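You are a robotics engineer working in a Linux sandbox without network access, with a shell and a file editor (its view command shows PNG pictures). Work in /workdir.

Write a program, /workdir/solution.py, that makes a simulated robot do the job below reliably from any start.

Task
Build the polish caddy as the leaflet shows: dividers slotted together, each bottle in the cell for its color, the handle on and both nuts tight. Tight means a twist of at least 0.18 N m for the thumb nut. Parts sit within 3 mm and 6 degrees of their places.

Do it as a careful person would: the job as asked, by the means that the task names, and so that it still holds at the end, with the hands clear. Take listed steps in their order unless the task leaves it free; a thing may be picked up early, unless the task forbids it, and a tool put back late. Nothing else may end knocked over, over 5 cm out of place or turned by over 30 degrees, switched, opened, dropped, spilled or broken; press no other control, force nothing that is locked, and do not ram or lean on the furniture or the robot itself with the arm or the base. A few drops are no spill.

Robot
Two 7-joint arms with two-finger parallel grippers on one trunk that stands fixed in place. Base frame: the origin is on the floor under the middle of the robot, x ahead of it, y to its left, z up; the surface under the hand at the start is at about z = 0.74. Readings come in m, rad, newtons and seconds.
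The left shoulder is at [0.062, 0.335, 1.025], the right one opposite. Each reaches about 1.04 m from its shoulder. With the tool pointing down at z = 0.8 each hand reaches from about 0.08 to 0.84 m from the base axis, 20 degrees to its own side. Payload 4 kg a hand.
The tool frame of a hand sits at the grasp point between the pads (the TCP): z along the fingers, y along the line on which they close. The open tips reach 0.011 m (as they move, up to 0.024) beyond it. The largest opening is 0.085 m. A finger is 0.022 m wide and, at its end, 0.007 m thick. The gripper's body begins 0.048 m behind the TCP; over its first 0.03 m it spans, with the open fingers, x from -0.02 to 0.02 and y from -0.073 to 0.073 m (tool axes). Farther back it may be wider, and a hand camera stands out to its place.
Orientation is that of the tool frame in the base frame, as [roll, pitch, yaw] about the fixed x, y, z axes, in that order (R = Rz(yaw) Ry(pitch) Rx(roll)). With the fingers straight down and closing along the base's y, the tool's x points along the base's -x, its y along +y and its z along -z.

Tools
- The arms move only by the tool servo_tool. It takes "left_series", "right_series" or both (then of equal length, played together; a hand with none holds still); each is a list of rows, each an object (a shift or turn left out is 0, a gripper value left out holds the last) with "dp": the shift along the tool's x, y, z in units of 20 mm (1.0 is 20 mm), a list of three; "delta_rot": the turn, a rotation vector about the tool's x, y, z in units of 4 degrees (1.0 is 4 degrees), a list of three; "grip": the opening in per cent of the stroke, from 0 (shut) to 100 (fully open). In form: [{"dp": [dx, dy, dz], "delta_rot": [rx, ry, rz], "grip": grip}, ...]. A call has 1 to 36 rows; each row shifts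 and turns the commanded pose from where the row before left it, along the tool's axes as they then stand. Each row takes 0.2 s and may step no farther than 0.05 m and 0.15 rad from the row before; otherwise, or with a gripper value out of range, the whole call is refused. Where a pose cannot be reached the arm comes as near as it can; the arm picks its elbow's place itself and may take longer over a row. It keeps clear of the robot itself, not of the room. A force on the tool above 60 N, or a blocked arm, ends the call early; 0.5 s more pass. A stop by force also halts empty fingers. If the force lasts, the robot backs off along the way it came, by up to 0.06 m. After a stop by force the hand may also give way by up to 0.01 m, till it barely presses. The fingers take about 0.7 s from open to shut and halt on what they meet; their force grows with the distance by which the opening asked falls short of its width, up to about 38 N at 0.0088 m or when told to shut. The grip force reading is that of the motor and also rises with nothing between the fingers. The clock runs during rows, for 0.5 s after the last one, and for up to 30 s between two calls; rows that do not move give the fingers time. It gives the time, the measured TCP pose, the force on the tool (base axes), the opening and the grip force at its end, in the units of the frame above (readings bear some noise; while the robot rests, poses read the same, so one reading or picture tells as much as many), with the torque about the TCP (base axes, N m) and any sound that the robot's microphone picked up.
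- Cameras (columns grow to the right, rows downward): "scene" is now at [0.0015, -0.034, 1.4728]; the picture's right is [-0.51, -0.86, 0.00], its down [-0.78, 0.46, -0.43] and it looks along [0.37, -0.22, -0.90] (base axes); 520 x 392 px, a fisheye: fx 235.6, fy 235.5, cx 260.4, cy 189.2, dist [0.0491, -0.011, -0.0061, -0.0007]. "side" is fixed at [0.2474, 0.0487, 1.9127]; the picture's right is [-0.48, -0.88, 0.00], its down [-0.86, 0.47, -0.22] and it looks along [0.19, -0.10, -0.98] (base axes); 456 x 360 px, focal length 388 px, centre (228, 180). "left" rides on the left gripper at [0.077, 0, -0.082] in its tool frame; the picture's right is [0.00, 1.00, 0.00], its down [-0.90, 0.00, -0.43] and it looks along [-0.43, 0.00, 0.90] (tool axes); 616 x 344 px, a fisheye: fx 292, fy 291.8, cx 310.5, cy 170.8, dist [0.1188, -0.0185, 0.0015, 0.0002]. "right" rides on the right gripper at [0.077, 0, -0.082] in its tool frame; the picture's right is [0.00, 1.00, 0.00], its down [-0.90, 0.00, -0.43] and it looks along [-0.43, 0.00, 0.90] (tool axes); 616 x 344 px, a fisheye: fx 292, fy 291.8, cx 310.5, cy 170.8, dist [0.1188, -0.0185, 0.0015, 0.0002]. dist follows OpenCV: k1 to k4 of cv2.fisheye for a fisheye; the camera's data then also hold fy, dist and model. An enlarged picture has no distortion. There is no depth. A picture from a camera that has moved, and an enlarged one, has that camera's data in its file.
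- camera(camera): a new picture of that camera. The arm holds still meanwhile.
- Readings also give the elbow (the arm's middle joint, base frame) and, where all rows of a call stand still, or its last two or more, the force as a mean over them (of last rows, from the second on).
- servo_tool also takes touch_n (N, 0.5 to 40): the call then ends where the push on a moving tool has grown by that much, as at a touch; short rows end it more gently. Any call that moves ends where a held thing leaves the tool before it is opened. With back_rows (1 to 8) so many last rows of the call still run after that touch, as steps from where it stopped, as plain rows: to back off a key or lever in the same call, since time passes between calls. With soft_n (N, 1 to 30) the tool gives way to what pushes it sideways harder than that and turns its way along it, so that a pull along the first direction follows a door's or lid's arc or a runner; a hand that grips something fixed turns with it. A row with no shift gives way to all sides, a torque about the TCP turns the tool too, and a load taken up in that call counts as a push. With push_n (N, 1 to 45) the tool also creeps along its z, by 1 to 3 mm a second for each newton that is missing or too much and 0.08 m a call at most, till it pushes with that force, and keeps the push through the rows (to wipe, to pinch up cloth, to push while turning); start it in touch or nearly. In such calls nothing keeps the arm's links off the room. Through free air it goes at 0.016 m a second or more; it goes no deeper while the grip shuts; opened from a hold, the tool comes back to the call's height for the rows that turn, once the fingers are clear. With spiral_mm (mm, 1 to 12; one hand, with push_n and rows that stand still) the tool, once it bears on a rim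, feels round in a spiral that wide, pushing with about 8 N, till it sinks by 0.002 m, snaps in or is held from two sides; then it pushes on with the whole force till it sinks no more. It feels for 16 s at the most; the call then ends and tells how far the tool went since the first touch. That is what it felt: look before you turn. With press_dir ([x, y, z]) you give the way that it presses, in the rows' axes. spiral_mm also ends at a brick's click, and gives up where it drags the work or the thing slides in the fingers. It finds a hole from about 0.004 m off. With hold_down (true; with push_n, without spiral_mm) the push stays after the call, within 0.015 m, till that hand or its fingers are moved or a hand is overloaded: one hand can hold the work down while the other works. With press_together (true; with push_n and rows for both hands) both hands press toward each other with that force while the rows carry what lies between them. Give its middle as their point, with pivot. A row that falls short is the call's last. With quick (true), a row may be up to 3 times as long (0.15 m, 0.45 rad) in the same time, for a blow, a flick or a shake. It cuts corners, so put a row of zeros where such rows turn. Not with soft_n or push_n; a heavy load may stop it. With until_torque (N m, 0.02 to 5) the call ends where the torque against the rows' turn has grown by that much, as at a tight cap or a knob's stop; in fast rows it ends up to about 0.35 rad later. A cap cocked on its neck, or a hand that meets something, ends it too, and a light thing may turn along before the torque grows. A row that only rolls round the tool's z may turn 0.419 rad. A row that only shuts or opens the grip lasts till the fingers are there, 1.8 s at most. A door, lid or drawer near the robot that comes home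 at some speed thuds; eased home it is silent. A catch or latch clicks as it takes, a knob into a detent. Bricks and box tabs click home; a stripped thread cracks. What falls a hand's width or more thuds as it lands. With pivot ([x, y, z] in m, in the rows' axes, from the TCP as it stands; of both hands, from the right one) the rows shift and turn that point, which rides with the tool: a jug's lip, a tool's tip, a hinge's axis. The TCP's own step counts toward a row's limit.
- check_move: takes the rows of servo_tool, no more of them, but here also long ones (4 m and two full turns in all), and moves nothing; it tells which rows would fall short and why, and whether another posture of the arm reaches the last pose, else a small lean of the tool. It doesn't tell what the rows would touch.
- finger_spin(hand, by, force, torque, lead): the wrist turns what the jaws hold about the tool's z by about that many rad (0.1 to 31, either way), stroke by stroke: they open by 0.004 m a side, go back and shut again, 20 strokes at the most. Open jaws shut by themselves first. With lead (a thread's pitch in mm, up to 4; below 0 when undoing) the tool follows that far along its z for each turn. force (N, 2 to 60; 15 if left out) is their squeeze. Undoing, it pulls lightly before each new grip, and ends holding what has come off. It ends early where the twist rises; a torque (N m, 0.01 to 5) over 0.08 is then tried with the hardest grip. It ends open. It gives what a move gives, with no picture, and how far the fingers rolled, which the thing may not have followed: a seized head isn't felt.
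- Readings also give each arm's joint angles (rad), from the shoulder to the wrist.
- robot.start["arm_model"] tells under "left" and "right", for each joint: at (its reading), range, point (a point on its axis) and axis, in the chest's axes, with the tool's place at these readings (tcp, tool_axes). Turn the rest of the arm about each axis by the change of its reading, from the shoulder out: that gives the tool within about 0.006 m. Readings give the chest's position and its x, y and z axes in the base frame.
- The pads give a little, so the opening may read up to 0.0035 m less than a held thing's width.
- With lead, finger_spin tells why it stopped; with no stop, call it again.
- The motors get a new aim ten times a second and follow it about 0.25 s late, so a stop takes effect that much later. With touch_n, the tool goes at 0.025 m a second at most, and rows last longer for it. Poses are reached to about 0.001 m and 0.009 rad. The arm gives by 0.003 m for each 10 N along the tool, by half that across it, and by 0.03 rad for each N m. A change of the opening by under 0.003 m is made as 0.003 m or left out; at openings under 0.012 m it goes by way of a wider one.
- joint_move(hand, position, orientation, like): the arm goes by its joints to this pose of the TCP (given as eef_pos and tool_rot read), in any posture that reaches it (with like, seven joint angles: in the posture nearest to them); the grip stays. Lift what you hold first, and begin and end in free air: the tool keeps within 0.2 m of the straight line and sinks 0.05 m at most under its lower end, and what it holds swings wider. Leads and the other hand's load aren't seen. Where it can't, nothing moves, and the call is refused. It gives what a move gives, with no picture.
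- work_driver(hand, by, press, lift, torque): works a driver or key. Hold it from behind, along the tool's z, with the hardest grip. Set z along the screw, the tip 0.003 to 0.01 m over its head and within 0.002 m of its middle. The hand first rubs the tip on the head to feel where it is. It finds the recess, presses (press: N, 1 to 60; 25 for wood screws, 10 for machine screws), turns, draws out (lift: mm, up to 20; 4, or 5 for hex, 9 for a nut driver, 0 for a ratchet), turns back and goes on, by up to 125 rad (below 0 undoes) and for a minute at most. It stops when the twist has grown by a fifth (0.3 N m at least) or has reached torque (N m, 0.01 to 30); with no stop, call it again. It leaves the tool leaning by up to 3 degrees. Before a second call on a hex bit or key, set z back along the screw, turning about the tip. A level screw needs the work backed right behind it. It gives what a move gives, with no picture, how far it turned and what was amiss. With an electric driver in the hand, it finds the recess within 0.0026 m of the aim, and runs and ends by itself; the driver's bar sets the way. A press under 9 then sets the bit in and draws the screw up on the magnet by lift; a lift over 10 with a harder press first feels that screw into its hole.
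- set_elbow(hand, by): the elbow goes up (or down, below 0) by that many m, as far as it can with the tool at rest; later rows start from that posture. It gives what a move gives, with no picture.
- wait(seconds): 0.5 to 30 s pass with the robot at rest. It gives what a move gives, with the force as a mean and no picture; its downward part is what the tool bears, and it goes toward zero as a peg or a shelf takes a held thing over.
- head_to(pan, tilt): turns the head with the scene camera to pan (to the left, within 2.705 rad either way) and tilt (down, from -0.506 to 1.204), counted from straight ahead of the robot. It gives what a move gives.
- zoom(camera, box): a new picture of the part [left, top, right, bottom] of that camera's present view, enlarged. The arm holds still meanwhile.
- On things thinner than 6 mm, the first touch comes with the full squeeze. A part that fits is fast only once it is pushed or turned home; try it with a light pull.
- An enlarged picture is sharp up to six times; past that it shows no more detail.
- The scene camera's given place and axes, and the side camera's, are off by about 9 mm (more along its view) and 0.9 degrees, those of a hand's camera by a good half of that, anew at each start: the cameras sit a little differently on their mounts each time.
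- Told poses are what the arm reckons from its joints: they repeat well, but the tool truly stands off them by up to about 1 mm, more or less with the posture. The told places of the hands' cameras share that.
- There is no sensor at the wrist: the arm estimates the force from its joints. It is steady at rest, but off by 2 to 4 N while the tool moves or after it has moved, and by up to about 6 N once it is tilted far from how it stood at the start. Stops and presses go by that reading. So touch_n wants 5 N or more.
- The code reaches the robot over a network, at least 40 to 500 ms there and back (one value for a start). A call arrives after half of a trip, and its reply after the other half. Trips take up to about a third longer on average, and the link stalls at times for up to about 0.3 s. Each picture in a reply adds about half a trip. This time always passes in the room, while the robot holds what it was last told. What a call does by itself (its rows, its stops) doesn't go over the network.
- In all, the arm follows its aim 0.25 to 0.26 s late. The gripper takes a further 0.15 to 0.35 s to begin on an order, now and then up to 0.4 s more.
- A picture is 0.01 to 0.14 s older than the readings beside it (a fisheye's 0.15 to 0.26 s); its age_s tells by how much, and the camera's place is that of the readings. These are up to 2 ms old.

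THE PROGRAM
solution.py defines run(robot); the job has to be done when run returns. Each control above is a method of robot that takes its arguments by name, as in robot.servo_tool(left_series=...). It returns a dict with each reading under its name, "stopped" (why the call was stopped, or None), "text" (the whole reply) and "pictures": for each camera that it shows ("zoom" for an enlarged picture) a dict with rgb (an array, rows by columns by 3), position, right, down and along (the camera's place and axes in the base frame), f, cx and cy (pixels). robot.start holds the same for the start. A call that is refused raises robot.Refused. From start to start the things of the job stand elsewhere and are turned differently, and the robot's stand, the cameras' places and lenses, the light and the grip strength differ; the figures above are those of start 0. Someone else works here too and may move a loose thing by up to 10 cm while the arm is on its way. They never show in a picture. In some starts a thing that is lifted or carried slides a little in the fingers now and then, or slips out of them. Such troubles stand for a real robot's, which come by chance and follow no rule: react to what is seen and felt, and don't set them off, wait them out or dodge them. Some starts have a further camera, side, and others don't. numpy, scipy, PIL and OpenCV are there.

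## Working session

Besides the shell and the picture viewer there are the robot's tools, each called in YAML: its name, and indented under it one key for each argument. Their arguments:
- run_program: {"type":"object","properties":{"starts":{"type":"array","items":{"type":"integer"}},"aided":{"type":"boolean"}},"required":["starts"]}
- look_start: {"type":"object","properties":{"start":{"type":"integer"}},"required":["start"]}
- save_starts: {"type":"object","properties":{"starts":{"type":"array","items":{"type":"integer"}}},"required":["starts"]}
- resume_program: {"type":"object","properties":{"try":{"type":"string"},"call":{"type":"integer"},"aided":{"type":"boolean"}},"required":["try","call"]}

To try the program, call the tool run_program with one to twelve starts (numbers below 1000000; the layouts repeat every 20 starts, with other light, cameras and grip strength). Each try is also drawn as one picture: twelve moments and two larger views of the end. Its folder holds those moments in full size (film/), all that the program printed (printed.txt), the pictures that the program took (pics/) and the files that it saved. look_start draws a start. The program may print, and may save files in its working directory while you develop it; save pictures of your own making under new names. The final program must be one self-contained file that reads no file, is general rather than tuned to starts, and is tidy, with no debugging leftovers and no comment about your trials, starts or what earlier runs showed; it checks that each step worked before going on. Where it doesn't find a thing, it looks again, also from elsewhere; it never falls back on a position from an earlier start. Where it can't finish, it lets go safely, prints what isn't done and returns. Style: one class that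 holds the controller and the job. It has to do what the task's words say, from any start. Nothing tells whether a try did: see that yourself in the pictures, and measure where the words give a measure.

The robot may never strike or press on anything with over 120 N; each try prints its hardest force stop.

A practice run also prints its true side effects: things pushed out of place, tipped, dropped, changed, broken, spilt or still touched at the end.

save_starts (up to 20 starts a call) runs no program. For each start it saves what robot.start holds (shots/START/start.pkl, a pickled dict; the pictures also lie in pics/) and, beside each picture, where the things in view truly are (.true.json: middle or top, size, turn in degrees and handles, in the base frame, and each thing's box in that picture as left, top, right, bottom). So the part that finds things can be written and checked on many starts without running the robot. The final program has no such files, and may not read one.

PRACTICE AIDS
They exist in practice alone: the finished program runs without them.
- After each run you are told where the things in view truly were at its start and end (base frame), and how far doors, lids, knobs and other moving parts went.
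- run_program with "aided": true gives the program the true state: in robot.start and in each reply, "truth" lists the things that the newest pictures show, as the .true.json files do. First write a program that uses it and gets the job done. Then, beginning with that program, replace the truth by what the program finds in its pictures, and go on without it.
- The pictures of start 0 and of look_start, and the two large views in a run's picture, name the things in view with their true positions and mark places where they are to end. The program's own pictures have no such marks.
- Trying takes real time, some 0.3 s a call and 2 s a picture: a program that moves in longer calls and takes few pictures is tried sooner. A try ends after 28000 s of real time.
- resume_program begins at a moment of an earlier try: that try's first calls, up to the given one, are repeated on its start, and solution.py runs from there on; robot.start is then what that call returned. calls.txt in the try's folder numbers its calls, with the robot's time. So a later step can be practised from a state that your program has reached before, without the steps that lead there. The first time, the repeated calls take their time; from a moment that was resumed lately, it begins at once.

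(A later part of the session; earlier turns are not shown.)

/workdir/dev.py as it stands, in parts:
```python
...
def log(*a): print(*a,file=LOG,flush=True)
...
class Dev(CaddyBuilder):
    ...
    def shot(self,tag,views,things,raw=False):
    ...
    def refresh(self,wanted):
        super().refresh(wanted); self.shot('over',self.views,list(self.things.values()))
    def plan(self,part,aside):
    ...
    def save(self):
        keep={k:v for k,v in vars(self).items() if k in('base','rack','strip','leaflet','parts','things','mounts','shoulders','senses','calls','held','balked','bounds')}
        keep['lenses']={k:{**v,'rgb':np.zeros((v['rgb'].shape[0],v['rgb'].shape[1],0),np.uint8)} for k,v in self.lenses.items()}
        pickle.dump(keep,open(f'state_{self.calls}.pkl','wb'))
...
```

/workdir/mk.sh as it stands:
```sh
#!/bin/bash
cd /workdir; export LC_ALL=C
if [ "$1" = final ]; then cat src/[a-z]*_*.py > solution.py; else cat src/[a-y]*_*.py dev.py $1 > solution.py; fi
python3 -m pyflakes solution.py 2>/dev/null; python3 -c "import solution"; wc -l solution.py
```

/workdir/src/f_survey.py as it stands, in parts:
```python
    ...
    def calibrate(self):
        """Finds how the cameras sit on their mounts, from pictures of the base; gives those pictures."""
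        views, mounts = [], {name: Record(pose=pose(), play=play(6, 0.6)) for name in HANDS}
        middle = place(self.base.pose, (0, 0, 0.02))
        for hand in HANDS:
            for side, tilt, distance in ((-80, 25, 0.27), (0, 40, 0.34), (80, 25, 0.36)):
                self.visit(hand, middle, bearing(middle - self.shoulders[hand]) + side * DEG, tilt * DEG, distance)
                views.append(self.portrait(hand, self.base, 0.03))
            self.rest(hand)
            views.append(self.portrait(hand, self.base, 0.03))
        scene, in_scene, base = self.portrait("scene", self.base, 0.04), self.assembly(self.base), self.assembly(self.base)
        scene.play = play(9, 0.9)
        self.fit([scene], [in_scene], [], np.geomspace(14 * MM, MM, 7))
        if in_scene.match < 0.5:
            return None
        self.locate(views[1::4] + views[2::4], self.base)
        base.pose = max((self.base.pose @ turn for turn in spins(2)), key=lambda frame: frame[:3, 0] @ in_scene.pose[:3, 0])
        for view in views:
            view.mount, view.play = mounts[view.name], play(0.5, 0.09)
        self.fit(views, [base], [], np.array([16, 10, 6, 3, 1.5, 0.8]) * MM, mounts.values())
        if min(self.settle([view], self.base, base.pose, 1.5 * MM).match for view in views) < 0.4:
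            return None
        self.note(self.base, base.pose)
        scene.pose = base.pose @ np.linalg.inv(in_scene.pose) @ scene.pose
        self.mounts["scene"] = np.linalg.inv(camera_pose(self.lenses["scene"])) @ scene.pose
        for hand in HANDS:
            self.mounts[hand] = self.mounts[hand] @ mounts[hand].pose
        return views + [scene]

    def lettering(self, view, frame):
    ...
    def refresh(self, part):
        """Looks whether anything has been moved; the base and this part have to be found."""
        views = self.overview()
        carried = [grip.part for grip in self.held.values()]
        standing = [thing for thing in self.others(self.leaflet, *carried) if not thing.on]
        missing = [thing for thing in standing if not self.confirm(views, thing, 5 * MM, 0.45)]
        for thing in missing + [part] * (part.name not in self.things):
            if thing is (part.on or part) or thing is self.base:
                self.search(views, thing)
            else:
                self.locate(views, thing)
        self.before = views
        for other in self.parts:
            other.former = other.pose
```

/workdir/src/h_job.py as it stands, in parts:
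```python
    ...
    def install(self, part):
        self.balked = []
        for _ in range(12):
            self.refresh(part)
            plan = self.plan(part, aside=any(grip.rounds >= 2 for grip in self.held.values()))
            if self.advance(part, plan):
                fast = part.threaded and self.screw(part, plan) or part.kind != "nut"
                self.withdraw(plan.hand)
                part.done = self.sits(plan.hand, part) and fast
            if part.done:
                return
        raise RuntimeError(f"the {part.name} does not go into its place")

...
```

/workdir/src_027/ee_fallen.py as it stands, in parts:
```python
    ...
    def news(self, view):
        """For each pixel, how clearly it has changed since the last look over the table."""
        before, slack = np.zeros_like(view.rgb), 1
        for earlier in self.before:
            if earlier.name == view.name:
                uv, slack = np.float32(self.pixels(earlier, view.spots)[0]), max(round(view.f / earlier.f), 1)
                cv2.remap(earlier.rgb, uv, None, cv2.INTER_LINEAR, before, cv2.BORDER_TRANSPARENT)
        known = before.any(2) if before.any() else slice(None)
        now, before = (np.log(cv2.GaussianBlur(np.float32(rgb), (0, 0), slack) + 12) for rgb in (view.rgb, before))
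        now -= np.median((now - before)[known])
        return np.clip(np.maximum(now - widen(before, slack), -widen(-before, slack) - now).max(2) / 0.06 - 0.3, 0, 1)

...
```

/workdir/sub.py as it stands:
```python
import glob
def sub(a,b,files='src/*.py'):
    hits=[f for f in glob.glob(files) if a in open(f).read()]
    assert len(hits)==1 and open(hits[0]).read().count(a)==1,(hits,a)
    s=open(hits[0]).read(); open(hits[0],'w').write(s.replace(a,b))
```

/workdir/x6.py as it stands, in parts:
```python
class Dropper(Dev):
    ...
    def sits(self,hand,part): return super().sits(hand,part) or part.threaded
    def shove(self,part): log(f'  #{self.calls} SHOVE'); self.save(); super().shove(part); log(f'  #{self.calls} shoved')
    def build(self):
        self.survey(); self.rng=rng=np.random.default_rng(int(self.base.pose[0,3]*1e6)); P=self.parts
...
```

```bash
cd /workdir && python3 - <<'E'
from sub import sub
sub('''        """Looks whether anything has been moved; the base and this part have to be found."""''','''        """Looks whether anything has been moved, and gives the pictures; the base and this part have to be found."""''')
sub('''        self.before = views
        for other in self.parts:
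            other.former = other.pose
''','''        return views
''')
sub('''        for _ in range(12):
            self.refresh(part)
            plan =''','''        for attempt in range(12):
            views = self.refresh(part)
            if attempt == 0:  # what to compare with, should a part fall
                self.before = views
                for other in self.parts:
                    other.former = other.pose
            plan =''')
sub('''"""For each pixel, how clearly it has changed since the last look over the table."""''','''"""For each pixel, how clearly it has changed since work on the present part began."""''')
sub('''        super().refresh(wanted); self.shot('over',self.views,list(self.things.values()))''','''        r=super().refresh(wanted); self.shot('over',self.views,list(self.things.values())); return r
    def shove(self,part): log(f'  #{self.calls} SHOVE'); self.save(); super().shove(part); log(f'  #{self.calls} shoved')''','dev.py')
sub('''    def shove(self,part): log(f'  #{self.calls} SHOVE'); self.save(); super().shove(part); log(f'  #{self.calls} shoved')
''','','x6.py')
E
./mk.sh; cat ev.py
```

```text
1623 solution.py
import sys,re,glob
# ev.py RUN [starts] : anomalies only
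run=sys.argv[1]; fs=[f'runs/{run}_start{i}/log.txt' for i in sys.argv[2:]] or sorted(glob.glob(f'runs/{run}_start*/log.txt'),key=lambda f:int(re.search(r'start(\d+)',f)[1]))
for f in fs:
    out=[]; part=''; last=None; surveyed=False
    def add(s):
        global last
        if part!=last: out.append(f'|{part}:'); last=part
        out.append(s)
    for l in open(f):
        l=l.strip()
        if l.startswith('SURVEY'): surveyed=True
        if m:=re.match(r'PLAN #(\d+) t\d+ (.*) at .*?\) (\w)',l):
            p=m[2].replace(' bottle','').replace('short divider ','s').replace(' divider','').replace(' ','')
            if p==part: add('again'+m[3].upper()+m[1])
            part=p
            if 'stop' in l: add('relay')
        elif m:=re.match(r'\[(\d+)\].*confirm (.*) False ([\d.]+)',l): add(f'c!{m[2].split()[0]}[{m[1]}]{m[3]}')
        elif m:=re.match(r'\[(\d+)\].*gauge FAIL base ([\d.]+).*body ([\d.]+)',l): add(f'g![{m[1]}]{m[2]}/{m[3]}')
        elif m:=re.match(r'#\d+ insert False height (.*)',l): add(f'ins!{float(m[1]):.0f}')
        elif 'LOST' in l: add('LOST'+l.split()[0]+l[l.index('('):].replace(' ',''))
        elif 'pick False' in l: add('pick!')
        elif 'sits False' in l: add('sits!')
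        elif 'screw False' in l: add('screw!')
        elif m:=re.match(r'locate (.*) (True|False)',l):
            if surveyed or m[2]=='False': add(f'loc{"+" if m[2]=="True" else "!"}{m[1].split()[0]}')
        elif l.startswith('calibrate False'): add('cal!')
        elif l.startswith('TRAVEL') and 'False' in l: add('travel!')
        elif 'left the tool' in l: add('DROP'+l.split()[0])
        elif 'thud' in l or 'crack' in l: add('SOUND'+l.split()[0])
        elif l.startswith('#') and 'stopped' in l and 'changed' not in l: add('STOP'+l.split()[0])
        elif 'Traceback' in l: add('CRASH')
        elif l.startswith('END'): out.append('END '+' '.join(x[:5] for x in l.split()[1:4]))
    s=' '.join(out); s=re.sub(r'( \S+)\1+',lambda m:m[1]+'*%d'%(len(m[0])//len(m[1])),s)
    print(re.search(r'start(\d+)',f)[1],s[:900])
```

run_program:
  starts: [40,41,42,43,44,45,46,47,48,49,50,51]
  aided: true

```text
start 40: the program ran to its end; ended at 3066 s after 2298 calls; force stops 0; side effects: none; picture: runs/029_start40/film.png
truly, at the start (base frame, m): caddy base middle [0.365, -0.08, 0.759], turned 89.0 degrees; long divider middle [0.612, 0.225, 0.767], turned -84.0 degrees; short divider middle [0.557, 0.278, 0.767], turned -84.0 degrees; short divider middle [0.568, 0.162, 0.767], turned -84.0 degrees; short divider middle [0.507, 0.273, 0.767], turned -84.0 degrees; short divider middle [0.518, 0.158, 0.767], turned -84.0 degrees; gel polish bottle middle [0.36, -0.448, 0.778], turned 141.0 degrees; gel polish bottle middle [0.575, -0.31, 0.778], turned 156.0 degrees; gel polish bottle middle [0.298, -0.569, 0.778], turned 84.0 degrees; gel polish bottle middle [0.393, -0.374, 0.778], turned 101.0 degrees; gel polish bottle middle [0.458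, -0.414, 0.778], turned -82.0 degrees; gel polish bottle middle [0.46, -0.267, 0.778], turned -147.0 degrees; gel polish bottle middle [0.493, -0.327, 0.778], turned -20.0 degrees; gel polish bottle middle [0.532, -0.226, 0.778], turned 26.0 degrees; gel polish bottle middle [0.464, -0.12, 0.778], turned 131.0 degrees; gel polish bottle middle [0.76, -0.178, 0.778], turned -148.0 degrees
truly, at the end (base frame, m): caddy base middle [0.371, -0.071, 0.759], turned 92.0 degrees; long divider middle [0.371, -0.072, 0.773], turned -88.0 degrees; short divider middle [0.372, -0.091, 0.773], turned 2.0 degrees; short divider middle [0.374, -0.131, 0.773], turned 2.0 degrees; short divider middle [0.369, -0.012, 0.773], turned 2.0 degrees; short divider middle [0.371, -0.051, 0.773], turned 2.0 degrees; gel polish bottle middle [0.393, -0.151, 0.792], turned -163.0 degrees; gel polish bottle middle [0.392, -0.112, 0.792], turned 110.0 degrees; gel polish bottle middle [0.391, -0.071, 0.792], turned 174.0 degrees; gel polish bottle middle [0.389, -0.03, 0.792], turned 61.0 degrees; gel polish bottle middle [0.389, 0.009, 0.792], turned -23.0 degrees; gel polish bottle middle [0.355, -0.152, 0.792], turned -132.0 degrees; gel polish bottle middle [0.354, -0.112, 0.792], turned 42.0 degrees; gel polish bottle middle [0.351, -0.073, 0.792], turned 78.0 degrees; gel polish bottle middle [0.35, -0.032, 0.792], turned 159.0 degrees; gel polish bottle middle [0.35, 0.007, 0.792], turned -93.0 degrees
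The caddy is built.

start 41: the program ran to its end; ended at 2248 s after 1564 calls; force stops 0; side effects: none; picture: runs/029_start41/film.png
truly, at the start (base frame, m): caddy base middle [0.522, -0.004, 0.759], turned -87.0 degrees; long divider middle [0.568, 0.318, 0.767], turned -89.0 degrees; short divider middle [0.518, 0.376, 0.767], turned -89.0 degrees; short divider middle [0.519, 0.26, 0.767], turned -89.0 degrees; short divider middle [0.468, 0.375, 0.767], turned -89.0 degrees; short divider middle [0.469, 0.259, 0.767], turned -89.0 degrees; gel polish bottle middle [0.405, -0.244, 0.778], turned 73.0 degrees; gel polish bottle middle [0.367, -0.05, 0.778], turned -153.0 degrees; gel polish bottle middle [0.424, -0.177, 0.778], turned 131.0 degrees; gel polish bottle middle [0.694, -0.414, 0.778], turned 21.0 degrees; gel polish bottle middle [0.692, -0.144, 0.778], turned 77.0 degrees; gel polish bottle middle [0.55, -0.241, 0.778], turned -26.0 degrees; gel polish bottle middle [0.587, -0.391, 0.778], turned -70.0 degrees; gel polish bottle middle [0.627, -0.291, 0.778], turned 26.0 degrees; gel polish bottle middle [0.452, -0.347, 0.778], turned 67.0 degrees; gel polish bottle middle [0.368, 0.011, 0.778], turned -23.0 degrees
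truly, at the end (base frame, m): caddy base middle [0.53, 0.003, 0.759], turned -85.0 degrees; long divider middle [0.53, 0.003, 0.773], turned -85.0 degrees; short divider middle [0.528, 0.023, 0.773], turned -175.0 degrees; short divider middle [0.525, 0.063, 0.773], turned 5.0 degrees; short divider middle [0.535, -0.057, 0.773], turned -175.0 degrees; short divider middle [0.532, -0.017, 0.773], turned 5.0 degrees; gel polish bottle middle [0.502, 0.081, 0.792], turned 99.0 degrees; gel polish bottle middle [0.506, 0.042, 0.792], turned -149.0 degrees; gel polish bottle middle [0.51, 0.002, 0.792], turned 154.0 degrees; gel polish bottle middle [0.514, -0.039, 0.792], turned 84.0 degrees; gel polish bottle middle [0.516, -0.08, 0.792], turned 115.0 degrees; gel polish bottle middle [0.542, 0.085, 0.792], turned 5.0 degrees; gel polish bottle middle [0.547, 0.046, 0.792], turned -4.0 degrees; gel polish bottle middle [0.55, 0.005, 0.792], turned 79.0 degrees; gel polish bottle middle [0.553, -0.035, 0.792], turned 130.0 degrees; gel polish bottle middle [0.557, -0.075, 0.792], turned -11.0 degrees
The caddy is built.

start 42: the program ran to its end; ended at 2742 s after 1545 calls; force stops 0; side effects: none; picture: runs/029_start42/film.png
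truly, at the start (base frame, m): caddy base middle [0.359, -0.133, 0.759], turned -97.0 degrees; long divider middle [0.46, 0.17, 0.767], turned -90.0 degrees; short divider middle [0.41, 0.228, 0.767], turned -90.0 degrees; short divider middle [0.41, 0.112, 0.767], turned -90.0 degrees; short divider middle [0.36, 0.228, 0.767], turned -90.0 degrees; short divider middle [0.36, 0.112, 0.767], turned -90.0 degrees; gel polish bottle middle [0.377, -0.456, 0.778], turned 22.0 degrees; gel polish bottle middle [0.478, -0.248, 0.778], turned -65.0 degrees; gel polish bottle middle [0.451, -0.52, 0.778], turned 174.0 degrees; gel polish bottle middle [0.297, -0.647, 0.778], turned 43.0 degrees; gel polish bottle middle [0.473, -0.314, 0.778], turned -45.0 degrees; gel polish bottle middle [0.278, -0.497, 0.778], turned -143.0 degrees; gel polish bottle middle [0.532, -0.417, 0.778], turned 118.0 degrees; gel polish bottle middle [0.277, -0.372, 0.778], turned -129.0 degrees; gel polish bottle middle [0.376, -0.582, 0.778], turned 97.0 degrees; gel polish bottle middle [0.464, -0.407, 0.778], turned -44.0 degrees
truly, at the end (base frame, m): caddy base middle [0.36, -0.132, 0.759], turned -97.0 degrees; long divider middle [0.36, -0.132, 0.773], turned -97.0 degrees; short divider middle [0.363, -0.112, 0.773], turned -7.0 degrees; short divider middle [0.366, -0.072, 0.773], turned 173.0 degrees; short divider middle [0.353, -0.192, 0.773], turned 173.0 degrees; short divider middle [0.357, -0.152, 0.773], turned 174.0 degrees; gel polish bottle middle [0.35, -0.051, 0.792], turned 61.0 degrees; gel polish bottle middle [0.344, -0.091, 0.792], turned -41.0 degrees; gel polish bottle middle [0.34, -0.13, 0.792], turned -126.0 degrees; gel polish bottle middle [0.335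, -0.17, 0.792], turned 132.0 degrees; gel polish bottle middle [0.331, -0.209, 0.792], turned -10.0 degrees; gel polish bottle middle [0.389, -0.055, 0.792], turned -72.0 degrees; gel polish bottle middle [0.384, -0.095, 0.792], turned 178.0 degrees; gel polish bottle middle [0.38, -0.134, 0.792], turned 156.0 degrees; gel polish bottle middle [0.375, -0.175, 0.792], turned -165.0 degrees; gel polish bottle middle [0.371, -0.216, 0.792], turned 16.0 degrees
The caddy is built.

start 43: the program ran to its end; ended at 3863 s after 2186 calls; force stops 0; side effects: none; picture: runs/029_start43/film.png
truly, at the start (base frame, m): caddy base middle [0.539, -0.127, 0.759], turned -89.0 degrees; long divider middle [0.499, 0.21, 0.767], turned -73.0 degrees; short divider middle [0.434, 0.251, 0.767], turned -73.0 degrees; short divider middle [0.468, 0.14, 0.767], turned -73.0 degrees; short divider middle [0.386, 0.237, 0.767], turned -73.0 degrees; short divider middle [0.42, 0.126, 0.767], turned -73.0 degrees; gel polish bottle middle [0.528, -0.495, 0.778], turned -150.0 degrees; gel polish bottle middle [0.365, -0.568, 0.778], turned 171.0 degrees; gel polish bottle middle [0.429, -0.548, 0.778], turned -21.0 degrees; gel polish bottle middle [0.71, -0.261, 0.778], turned 116.0 degrees; gel polish bottle middle [0.413, -0.378, 0.778], turned -107.0 degrees; gel polish bottle middle [0.38, -0.315, 0.778], turned 146.0 degrees; gel polish bottle middle [0.582, -0.356, 0.778], turned 3.0 degrees; gel polish bottle middle [0.766, -0.295, 0.778], turned 95.0 degrees; gel polish bottle middle [0.616, -0.514, 0.778], turned 53.0 degrees; gel polish bottle middle [0.38, 0.004, 0.778], turned 117.0 degrees
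truly, at the end (base frame, m): caddy base middle [0.548, -0.119, 0.759], turned -86.0 degrees; long divider middle [0.548, -0.119, 0.773], turned -86.0 degrees; short divider middle [0.547, -0.099, 0.773], turned 4.0 degrees; short divider middle [0.544, -0.059, 0.773], turned 4.0 degrees; short divider middle [0.553, -0.179, 0.773], turned -176.0 degrees; short divider middle [0.549, -0.138, 0.773], turned -176.0 degrees; gel polish bottle middle [0.523, -0.041, 0.792], turned -104.0 degrees; gel polish bottle middle [0.526, -0.08, 0.792], turned -98.0 degrees; gel polish bottle middle [0.529, -0.121, 0.792], turned 62.0 degrees; gel polish bottle middle [0.531, -0.161, 0.792], turned 153.0 degrees; gel polish bottle middle [0.534, -0.2, 0.792], turned -144.0 degrees; gel polish bottle middle [0.562, -0.037, 0.792], turned 174.0 degrees; gel polish bottle middle [0.565, -0.076, 0.792], turned -56.0 degrees; gel polish bottle middle [0.568, -0.117, 0.792], turned 139.0 degrees; gel polish bottle middle [0.571, -0.158, 0.792], turned 124.0 degrees; gel polish bottle middle [0.573, -0.197, 0.792], turned 128.0 degrees
The caddy is built.

start 44: the program ran to its end; ended at 2433 s after 1554 calls; force stops 0; side effects: none; picture: runs/029_start44/film.png
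truly, at the start (base frame, m): caddy base middle [0.584, -0.019, 0.759], turned 94.0 degrees; long divider middle [0.604, 0.298, 0.767], turned -81.0 degrees; short divider middle [0.546, 0.348, 0.767], turned -81.0 degrees; short divider middle [0.563, 0.233, 0.767], turned -81.0 degrees; short divider middle [0.497, 0.34, 0.767], turned -81.0 degrees; short divider middle [0.514, 0.226, 0.767], turned -81.0 degrees; gel polish bottle middle [0.577, -0.535, 0.778], turned -70.0 degrees; gel polish bottle middle [0.695, -0.226, 0.778], turned 66.0 degrees; gel polish bottle middle [0.484, -0.412, 0.778], turned 79.0 degrees; gel polish bottle middle [0.462, -0.029, 0.778], turned -126.0 degrees; gel polish bottle middle [0.417, -0.366, 0.778], turned -117.0 degrees; gel polish bottle middle [0.636, -0.397, 0.778], turned -39.0 degrees; gel polish bottle middle [0.456, -0.088, 0.778], turned 69.0 degrees; gel polish bottle middle [0.492, -0.328, 0.778], turned -33.0 degrees; gel polish bottle middle [0.488, -0.26, 0.778], turned 172.0 degrees; gel polish bottle middle [0.389, -0.011, 0.778], turned 110.0 degrees
truly, at the end (base frame, m): caddy base middle [0.591, -0.014, 0.759], turned 95.0 degrees; long divider middle [0.59, -0.014, 0.773], turned -85.0 degrees; short divider middle [0.592, -0.035, 0.773], turned 5.0 degrees; short divider middle [0.595, -0.074, 0.773], turned 5.0 degrees; short divider middle [0.586, 0.046, 0.773], turned 5.0 degrees; short divider middle [0.589, 0.006, 0.773], turned 5.0 degrees; gel polish bottle middle [0.615, -0.092, 0.792], turned -31.0 degrees; gel polish bottle middle [0.614, -0.053, 0.792], turned 106.0 degrees; gel polish bottle middle [0.61, -0.012, 0.792], turned 129.0 degrees; gel polish bottle middle [0.606,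 0.028, 0.792], turned -123.0 degrees; gel polish bottle middle [0.604, 0.067, 0.792], turned -56.0 degrees; gel polish bottle middle [0.576, -0.096, 0.792], turned -17.0 degrees; gel polish bottle middle [0.574, -0.057, 0.792], turned 109.0 degrees; gel polish bottle middle [0.571, -0.017, 0.792], turned 28.0 degrees; gel polish bottle middle [0.567, 0.023, 0.792], turned -130.0 degrees; gel polish bottle middle [0.565, 0.064, 0.792], turned 104.0 degrees
The caddy is built.

start 45: the program ran to its end; ended at 2545 s after 1549 calls; force stops 0; side effects: none; picture: runs/029_start45/film.png
truly, at the start (base frame, m): caddy base middle [0.414, 0.01, 0.759], turned -91.0 degrees; long divider middle [0.51, 0.35, 0.767], turned -93.0 degrees; short divider middle [0.463, 0.41, 0.767], turned -93.0 degrees; short divider middle [0.458, 0.294, 0.767], turned -93.0 degrees; short divider middle [0.413, 0.413, 0.767], turned -93.0 degrees; short divider middle [0.408, 0.297, 0.767], turned -93.0 degrees; gel polish bottle middle [0.455, -0.384, 0.778], turned -53.0 degrees; gel polish bottle middle [0.338, -0.353, 0.778], turned -1.0 degrees; gel polish bottle middle [0.433, -0.228, 0.778], turned 178.0 degrees; gel polish bottle middle [0.267, -0.166, 0.778], turned -89.0 degrees; gel polish bottle middle [0.266, -0.426, 0.778], turned -61.0 degrees; gel polish bottle middle [0.409, -0.454, 0.778], turned -114.0 degrees; gel polish bottle middle [0.302, -0.49, 0.778], turned 125.0 degrees; gel polish bottle middle [0.356, -0.249, 0.778], turned -94.0 degrees; gel polish bottle middle [0.316, -0.095, 0.778], turned 107.0 degrees; gel polish bottle middle [0.578, -0.239, 0.778], turned -174.0 degrees
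truly, at the end (base frame, m): caddy base middle [0.412, 0.011, 0.759], turned -90.0 degrees; long divider middle [0.411, 0.01, 0.773], turned 90.0 degrees; short divider middle [0.411, 0.03, 0.773], turned -180.0 degrees; short divider middle [0.411, 0.071, 0.773], turned 0.0 degrees; short divider middle [0.412, -0.05, 0.773], turned -180.0 degrees; short divider middle [0.412, -0.009, 0.773], turned 0.0 degrees; gel polish bottle middle [0.39, 0.091, 0.792], turned -17.0 degrees; gel polish bottle middle [0.392, 0.052, 0.792], turned 48.0 degrees; gel polish bottle middle [0.391, 0.01, 0.792], turned -148.0 degrees; gel polish bottle middle [0.391, -0.03, 0.792], turned -85.0 degrees; gel polish bottle middle [0.391, -0.07, 0.792], turned 107.0 degrees; gel polish bottle middle [0.431, 0.091, 0.792], turned -53.0 degrees; gel polish bottle middle [0.431, 0.05, 0.792], turned -135.0 degrees; gel polish bottle middle [0.432, 0.01, 0.792], turned -47.0 degrees; gel polish bottle middle [0.432, -0.03, 0.792], turned 124.0 degrees; gel polish bottle middle [0.431, -0.07, 0.792], turned -119.0 degrees
The caddy is built.

start 46: the program ran to its end; ended at 1292 s after 607 calls; force stops 0; side effects: pc black on the floor; picture: runs/029_start46/film.png
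truly, at the start (base frame, m): caddy base middle [0.624, -0.059, 0.759], turned 88.0 degrees; long divider middle [0.704, 0.344, 0.767], turned -88.0 degrees; short divider middle [0.652, 0.4, 0.767], turned -88.0 degrees; short divider middle [0.657, 0.284, 0.767], turned -88.0 degrees; short divider middle [0.602, 0.398, 0.767], turned -88.0 degrees; short divider middle [0.607, 0.282, 0.767], turned -88.0 degrees; gel polish bottle middle [0.66, -0.323, 0.778], turned -35.0 degrees; gel polish bottle middle [0.758, -0.276, 0.778], turned -166.0 degrees; gel polish bottle middle [0.583, -0.43, 0.778], turned 152.0 degrees; gel polish bottle middle [0.532, -0.26, 0.778], turned -178.0 degrees; gel polish bottle middle [0.511, -0.004, 0.778], turned 111.0 degrees; gel polish bottle middle [0.76, -0.432, 0.778], turned -70.0 degrees; gel polish bottle middle [0.863, -0.098, 0.778], turned -149.0 degrees; gel polish bottle middle [0.468, -0.107, 0.778], turned -14.0 degrees; gel polish bottle middle [0.515, -0.476, 0.778], turned 84.0 degrees; gel polish bottle middle [0.449, -0.463, 0.778], turned -136.0 degrees
truly, at the end (base frame, m): caddy base middle [0.625, -0.059, 0.759], turned 88.0 degrees; long divider middle [0.624, -0.058, 0.773], turned -92.0 degrees; short divider middle [0.624, -0.079, 0.773], turned 178.0 degrees; short divider middle [0.622, -0.119, 0.773], turned -2.0 degrees; short divider middle [0.627, 0.001, 0.773], turned 178.0 degrees; short divider middle [0.625, -0.038, 0.773], turned -2.0 degrees; gel polish bottle middle [0.66, -0.323, 0.778], turned -35.0 degrees; gel polish bottle middle [0.758, -0.276, 0.778], turned -166.0 degrees; gel polish bottle middle [0.583, -0.43, 0.778], turned 152.0 degrees; gel polish bottle middle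 [0.532, -0.26, 0.778], turned -178.0 degrees; gel polish bottle middle [0.511, -0.004, 0.778], turned 111.0 degrees; gel polish bottle middle [0.601, -0.138, 0.792], turned -60.0 degrees; gel polish bottle middle [0.604, -0.099, 0.792], turned 109.0 degrees; gel polish bottle middle [0.604, -0.059, 0.792], turned 13.0 degrees; gel polish bottle middle [0.605, -0.018, 0.792], turned 161.0 degrees; gel polish bottle middle [0.229, -0.345, 0.017], turned -118.0 degrees
Stopped: the black bottle is not to be found.
Not done: black bottle, red bottle, orange bottle, yellow bottle, green bottle, teal bottle, handle, nut 1, nut 2.

start 47: the program ran to its end; ended at 2386 s after 1487 calls; force stops 0; side effects: none; picture: runs/029_start47/film.png
truly, at the start (base frame, m): caddy base middle [0.471, 0.055, 0.759], turned 83.0 degrees; long divider middle [0.501, 0.371, 0.767], turned -92.0 degrees; short divider middle [0.453, 0.431, 0.767], turned -92.0 degrees; short divider middle [0.449, 0.315, 0.767], turned -92.0 degrees; short divider middle [0.403, 0.432, 0.767], turned -92.0 degrees; short divider middle [0.399, 0.316, 0.767], turned -92.0 degrees; gel polish bottle middle [0.414, -0.307, 0.778], turned 134.0 degrees; gel polish bottle middle [0.48, -0.335, 0.778], turned 166.0 degrees; gel polish bottle middle [0.488, -0.227, 0.778], turned -107.0 degrees; gel polish bottle middle [0.313, -0.411, 0.778], turned -64.0 degrees; gel polish bottle middle [0.387, -0.388, 0.778], turned -164.0 degrees; gel polish bottle middle [0.346, -0.188, 0.778], turned 95.0 degrees; gel polish bottle middle [0.561, -0.474, 0.778], turned -146.0 degrees; gel polish bottle middle [0.634, -0.208, 0.778], turned 21.0 degrees; gel polish bottle middle [0.406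, -0.473, 0.778], turned 148.0 degrees; gel polish bottle middle [0.352, -0.247, 0.778], turned 81.0 degrees
truly, at the end (base frame, m): caddy base middle [0.47, 0.056, 0.759], turned 83.0 degrees; long divider middle [0.47, 0.056, 0.773], turned 83.0 degrees; short divider middle [0.468, 0.036, 0.773], turned 173.0 degrees; short divider middle [0.462, -0.004, 0.773], turned -7.0 degrees; short divider middle [0.478, 0.115, 0.773], turned 173.0 degrees; short divider middle [0.473, 0.076, 0.773], turned -7.0 degrees; gel polish bottle middle [0.479, -0.027, 0.792], turned 152.0 degrees; gel polish bottle middle [0.485, 0.013, 0.792], turned -163.0 degrees; gel polish bottle middle [0.49, 0.054, 0.792], turned 12.0 degrees; gel polish bottle middle [0.495, 0.094, 0.792], turned -13.0 degrees; gel polish bottle middle [0.5, 0.133, 0.792], turned -116.0 degrees; gel polish bottle middle [0.44, -0.021, 0.792], turned 86.0 degrees; gel polish bottle middle [0.445, 0.019, 0.792], turned -74.0 degrees; gel polish bottle middle [0.45, 0.057, 0.792], turned 65.0 degrees; gel polish bottle middle [0.455, 0.097, 0.792], turned -139.0 degrees; gel polish bottle middle [0.46, 0.137, 0.792], turned 121.0 degrees
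The caddy is built.

start 48: the program ran to its end; ended at 2217 s after 1432 calls; force stops 0; side effects: none; picture: runs/029_start48/film.png
truly, at the start (base frame, m): caddy base middle [0.58, -0.028, 0.759], turned -94.0 degrees; long divider middle [0.587, 0.384, 0.767], turned -53.0 degrees; short divider middle [0.512, 0.401, 0.767], turned -53.0 degrees; short divider middle [0.581, 0.308, 0.767], turned -53.0 degrees; short divider middle [0.472, 0.371, 0.767], turned -53.0 degrees; short divider middle [0.541, 0.278, 0.767], turned -53.0 degrees; gel polish bottle middle [0.482, -0.228, 0.778], turned 36.0 degrees; gel polish bottle middle [0.483, -0.067, 0.778], turned -117.0 degrees; gel polish bottle middle [0.496, -0.384, 0.778], turned 144.0 degrees; gel polish bottle middle [0.522, -0.488, 0.778], turned -87.0 degrees; gel polish bottle middle [0.658, -0.266, 0.778], turned 100.0 degrees; gel polish bottle middle [0.371, -0.188, 0.778], turned -120.0 degrees; gel polish bottle middle [0.714, -0.249, 0.778], turned 68.0 degrees; gel polish bottle middle [0.565, -0.308, 0.778], turned 23.0 degrees; gel polish bottle middle [0.444, -0.481, 0.778], turned -113.0 degrees; gel polish bottle middle [0.738, -0.432, 0.778], turned 70.0 degrees
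truly, at the end (base frame, m): caddy base middle [0.579, -0.028, 0.759], turned -94.0 degrees; long divider middle [0.579, -0.028, 0.773], turned -94.0 degrees; short divider middle [0.581, -0.008, 0.773], turned -4.0 degrees; short divider middle [0.584, 0.032, 0.773], turned -4.0 degrees; short divider middle [0.576, -0.088, 0.773], turned -4.0 degrees; short divider middle [0.578, -0.049, 0.773], turned -4.0 degrees; gel polish bottle middle [0.564, 0.053, 0.792], turned 45.0 degrees; gel polish bottle middle [0.562, 0.014, 0.792], turned -128.0 degrees; gel polish bottle middle [0.559, -0.028, 0.792], turned -162.0 degrees; gel polish bottle middle [0.557, -0.068, 0.792], turned -35.0 degrees; gel polish bottle middle [0.553, -0.107, 0.792], turned 140.0 degrees; gel polish bottle middle [0.605, 0.05, 0.792], turned -89.0 degrees; gel polish bottle middle [0.602, 0.011, 0.792], turned 118.0 degrees; gel polish bottle middle [0.6, -0.032, 0.792], turned 81.0 degrees; gel polish bottle middle [0.598, -0.071, 0.792], turned -36.0 degrees; gel polish bottle middle [0.593, -0.11, 0.792], turned 138.0 degrees
The caddy is built.

start 49: the program did not end by itself; ended at 110 s after 45 calls; force stops 0; side effects: none; picture: runs/029_start49/film.png
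truly, at the start (base frame, m): caddy base middle [0.471, -0.166, 0.759], turned -88.0 degrees; long divider middle [0.424, 0.189, 0.767], turned -97.0 degrees; short divider middle [0.382, 0.253, 0.767], turned -97.0 degrees; short divider middle [0.367, 0.138, 0.767], turned -97.0 degrees; short divider middle [0.332, 0.259, 0.767], turned -97.0 degrees; short divider middle [0.318, 0.144, 0.767], turned -97.0 degrees; gel polish bottle middle [0.33, -0.527, 0.778], turned -98.0 degrees; gel polish bottle middle [0.485, -0.61, 0.778], turned -130.0 degrees; gel polish bottle middle [0.733, -0.207, 0.778], turned 111.0 degrees; gel polish bottle middle [0.523, -0.405, 0.778], turned 18.0 degrees; gel polish bottle middle [0.445, -0.494, 0.778], turned 2.0 degrees; gel polish bottle middle [0.315, -0.3, 0.778], turned -14.0 degrees; gel polish bottle middle [0.375, -0.268, 0.778], turned -44.0 degrees; gel polish bottle middle [0.395, -0.389, 0.778], turned 131.0 degrees; gel polish bottle middle [0.305, -0.638, 0.778], turned 67.0 degrees; gel polish bottle middle [0.58, -0.523, 0.778], turned 90.0 degrees
truly, at the end (base frame, m): caddy base middle [0.471, -0.166, 0.759], turned -88.0 degrees; long divider middle [0.424, 0.189, 0.767], turned -97.0 degrees; short divider middle [0.382, 0.253, 0.767], turned -97.0 degrees; short divider middle [0.367, 0.138, 0.767], turned -97.0 degrees; short divider middle [0.332, 0.259, 0.767], turned -97.0 degrees; short divider middle [0.318, 0.144, 0.767], turned -97.0 degrees; gel polish bottle middle [0.33, -0.527, 0.778], turned -98.0 degrees; gel polish bottle middle [0.485, -0.61, 0.778], turned -130.0 degrees; gel polish bottle middle [0.733, -0.207, 0.778], turned 111.0 degrees; gel polish bottle middle [0.523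, -0.405, 0.778], turned 18.0 degrees; gel polish bottle middle [0.445, -0.494, 0.778], turned 2.0 degrees; gel polish bottle middle [0.315, -0.3, 0.778], turned -14.0 degrees; gel polish bottle middle [0.375, -0.268, 0.778], turned -44.0 degrees; gel polish bottle middle [0.395, -0.389, 0.778], turned 131.0 degrees; gel polish bottle middle [0.305, -0.638, 0.778], turned 67.0 degrees; gel polish bottle middle [0.58, -0.523, 0.778], turned 90.0 degrees

start 50: the program ran to its end; ended at 2349 s after 1557 calls; force stops 0; side effects: none; picture: runs/029_start50/film.png
truly, at the start (base frame, m): caddy base middle [0.527, -0.141, 0.759], turned -93.0 degrees; long divider middle [0.567, 0.234, 0.767], turned -67.0 degrees; short divider middle [0.498, 0.268, 0.767], turned -67.0 degrees; short divider middle [0.543, 0.161, 0.767], turned -67.0 degrees; short divider middle [0.452, 0.249, 0.767], turned -67.0 degrees; short divider middle [0.497, 0.142, 0.767], turned -67.0 degrees; gel polish bottle middle [0.619, -0.43, 0.778], turned -90.0 degrees; gel polish bottle middle [0.625, -0.491, 0.778], turned -113.0 degrees; gel polish bottle middle [0.576, -0.673, 0.778], turned 145.0 degrees; gel polish bottle middle [0.377, -0.5, 0.778], turned 26.0 degrees; gel polish bottle middle [0.657, -0.368, 0.778], turned 83.0 degrees; gel polish bottle middle [0.524, -0.509, 0.778], turned 81.0 degrees; gel polish bottle middle [0.73, -0.228, 0.778], turned 43.0 degrees; gel polish bottle middle [0.4, -0.329, 0.778], turned -38.0 degrees; gel polish bottle middle [0.444, -0.477, 0.778], turned -82.0 degrees; gel polish bottle middle [0.412, -0.148, 0.778], turned 46.0 degrees
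truly, at the end (base frame, m): caddy base middle [0.534, -0.139, 0.759], turned -95.0 degrees; long divider middle [0.534, -0.139, 0.773], turned -95.0 degrees; short divider middle [0.535, -0.119, 0.773], turned -5.0 degrees; short divider middle [0.539, -0.079, 0.773], turned -5.0 degrees; short divider middle [0.529, -0.199, 0.773], turned 175.0 degrees; short divider middle [0.532, -0.159, 0.773], turned 175.0 degrees; gel polish bottle middle [0.521, -0.057, 0.792], turned -60.0 degrees; gel polish bottle middle [0.517, -0.096, 0.792], turned -64.0 degrees; gel polish bottle middle [0.514, -0.138, 0.792], turned -138.0 degrees; gel polish bottle middle [0.51, -0.178, 0.792], turned 96.0 degrees; gel polish bottle middle [0.507, -0.217, 0.792], turned 122.0 degrees; gel polish bottle middle [0.56, -0.061, 0.792], turned 130.0 degrees; gel polish bottle middle [0.556, -0.1, 0.792], turned 94.0 degrees; gel polish bottle middle [0.554, -0.141, 0.792], turned 24.0 degrees; gel polish bottle middle [0.549, -0.18, 0.792], turned -4.0 degrees; gel polish bottle middle [0.547, -0.22, 0.792], turned 74.0 degrees
The caddy is built.

start 51: the program ran to its end; ended at 2188 s after 1477 calls; force stops 0; side effects: none; picture: runs/029_start51/film.png
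truly, at the start (base frame, m): caddy base middle [0.55, 0.059, 0.759], turned -96.0 degrees; long divider middle [0.631, 0.42, 0.767], turned -83.0 degrees; short divider middle [0.575, 0.472, 0.767], turned -83.0 degrees; short divider middle [0.588, 0.357, 0.767], turned -83.0 degrees; short divider middle [0.525, 0.467, 0.767], turned -83.0 degrees; short divider middle [0.538, 0.351, 0.767], turned -83.0 degrees; gel polish bottle middle [0.413, -0.027, 0.778], turned -151.0 degrees; gel polish bottle middle [0.803, -0.169, 0.778], turned 96.0 degrees; gel polish bottle middle [0.487, -0.263, 0.778], turned -30.0 degrees; gel polish bottle middle [0.724, -0.18, 0.778], turned 137.0 degrees; gel polish bottle middle [0.51, -0.354, 0.778], turned -13.0 degrees; gel polish bottle middle [0.399, -0.09, 0.778], turned 79.0 degrees; gel polish bottle middle [0.685, -0.324, 0.778], turned -123.0 degrees; gel polish bottle middle [0.413, -0.25, 0.778], turned 121.0 degrees; gel polish bottle middle [0.539, -0.152, 0.778], turned -176.0 degrees; gel polish bottle middle [0.566, -0.245, 0.778], turned -115.0 degrees
truly, at the end (base frame, m): caddy base middle [0.55, 0.061, 0.759], turned -99.0 degrees; long divider middle [0.55, 0.06, 0.773], turned 81.0 degrees; short divider middle [0.553, 0.08, 0.773], turned 171.0 degrees; short divider middle [0.559, 0.12, 0.773], turned -9.0 degrees; short divider middle [0.54, 0.001, 0.773], turned 171.0 degrees; short divider middle [0.547, 0.041, 0.773], turned -9.0 degrees; gel polish bottle middle [0.541, 0.143, 0.792], turned -125.0 degrees; gel polish bottle middle [0.537, 0.104, 0.792], turned 119.0 degrees; gel polish bottle middle [0.531, 0.064, 0.792], turned 88.0 degrees; gel polish bottle middle [0.524, 0.024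, 0.792], turned 76.0 degrees; gel polish bottle middle [0.519, -0.015, 0.792], turned 27.0 degrees; gel polish bottle middle [0.582, 0.138, 0.792], turned 107.0 degrees; gel polish bottle middle [0.576, 0.097, 0.792], turned -81.0 degrees; gel polish bottle middle [0.568, 0.055, 0.792], turned 154.0 degrees; gel polish bottle middle [0.561, 0.016, 0.792], turned -148.0 degrees; gel polish bottle middle [0.557, -0.022, 0.792], turned -72.0 degrees
The caddy is built.
```

```bash
cd /workdir; python3 ev.py 029 | cut -c1-700; echo; ls runs/029_start49; tail -5 runs/029_start49/log.txt; tail -5 runs/029_start49/calls.txt; cat runs/029_start49/printed.txt | tail -20
```

```text
40 |s4: ins!19*2 ins!18 ins!19 ins!18 ins!24*2 againL451 ins!19 ins!22 ins!18 ins!19 ins!22*2 ins!23 againL635 relay againL659 ins!19*2 ins!18*3 ins!24 ins!18 againL837 ins!19 ins!18*5 ins!24 againL1014 relay againL1038 |nut1: ins!13*2 END 3066. 2298 4409.
41 |s1: ins!24 |handle: ins!22 |nut2: ins!13*2 END 2248. 1564 3183.
42 |s1: ins!23 |blue: ins!2 ins!40 ins!2*2 ins!40*2 ins!2 againR555 END 2742. 1545 3465.
43 |s3: LOST#223(418.9,125.6,88.2,106.8) DROP#223 travel! againR241 g![32]0.80/0.19 ins!30 ins!25 ins!22*4 ins!23 againR418 ins!23 ins!22 ins!23*5 againR591 relay againR615 againL653 LOST#654(602.1,351.3,233.2,63.6) DROP#654 travel! againL671 againR709 END 3863. 2186 5428.
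44 |s3: ins!25 |s4: ins!22 |nut2: LOST#1165(491.8,49.7,123.4,152.2) DROP#1165 travel! againR1181 relay againR1217 g![143]0.88/0.26 ins!22 ins!14*2 END 2433. 1554 3323.
45 |s1: ins!24 |s2: ins!24 |s4: ins!23 |nut1: LOST#881(596.1,206.4,161.6,-95.9) DROP#881 travel! againL898 relay travel! againL921 relay againR947 relay againR984 END 2544. 1549 3370.
46 |s2: LOST#168(651.6,399.5,37.5,92.0) DROP#168 pick! againL186 |black: LOST#520(449.6,-462.3,112.9,-17.0) DROP#520 travel! loc!black*6 END 1254. 607 1656.
47 |s3: LOST#212(469.0,182.4,87.2,-41.8) DROP#212 travel! againL229 LOST#240(376.2,224.0,31.9,-20.7) DROP#240 pick! againL258 againR297 |nut2: ins!13 ins!14*2 END 2385. 1487 3165.
48 |s4: ins!24 ins!27 END 2216. 1432 2996.
49 
50 |s2: ins!19 |nut2: c!nut[126]0.00 c!nut[127]0.00 pick! c!nut[128]0.00 loc+nut againL1131 END 2349. 1557 3345.
51 |nut1: g![105]0.81/0.28 ins!53 |nut2: c!nut[125]0.00 c!nut[126]0.00 pick! c!nut[127]0.00 loc+nut againL1133 END 2187. 1477 3015.

calls.txt
film
film.png
log.txt
pics
printed.txt
solution.py
  locate teal bottle True (444.0,-494.3,-0.0,35.3) tilt 0
  locate nut 1 True (558.9,104.6,0.0,23.0) tilt 0
  locate nut 2 True (372.8,9.4,0.0,4.5) tilt 0
  locate white bottle True (303.0,-639.6,-0.0,-55.0) tilt 0
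  lettering scene -88 0.093
41 89.2 s zoom
42 89.5 s zoom
43 89.7 s zoom
44 89.9 s zoom
45 109.4 s zoom
```

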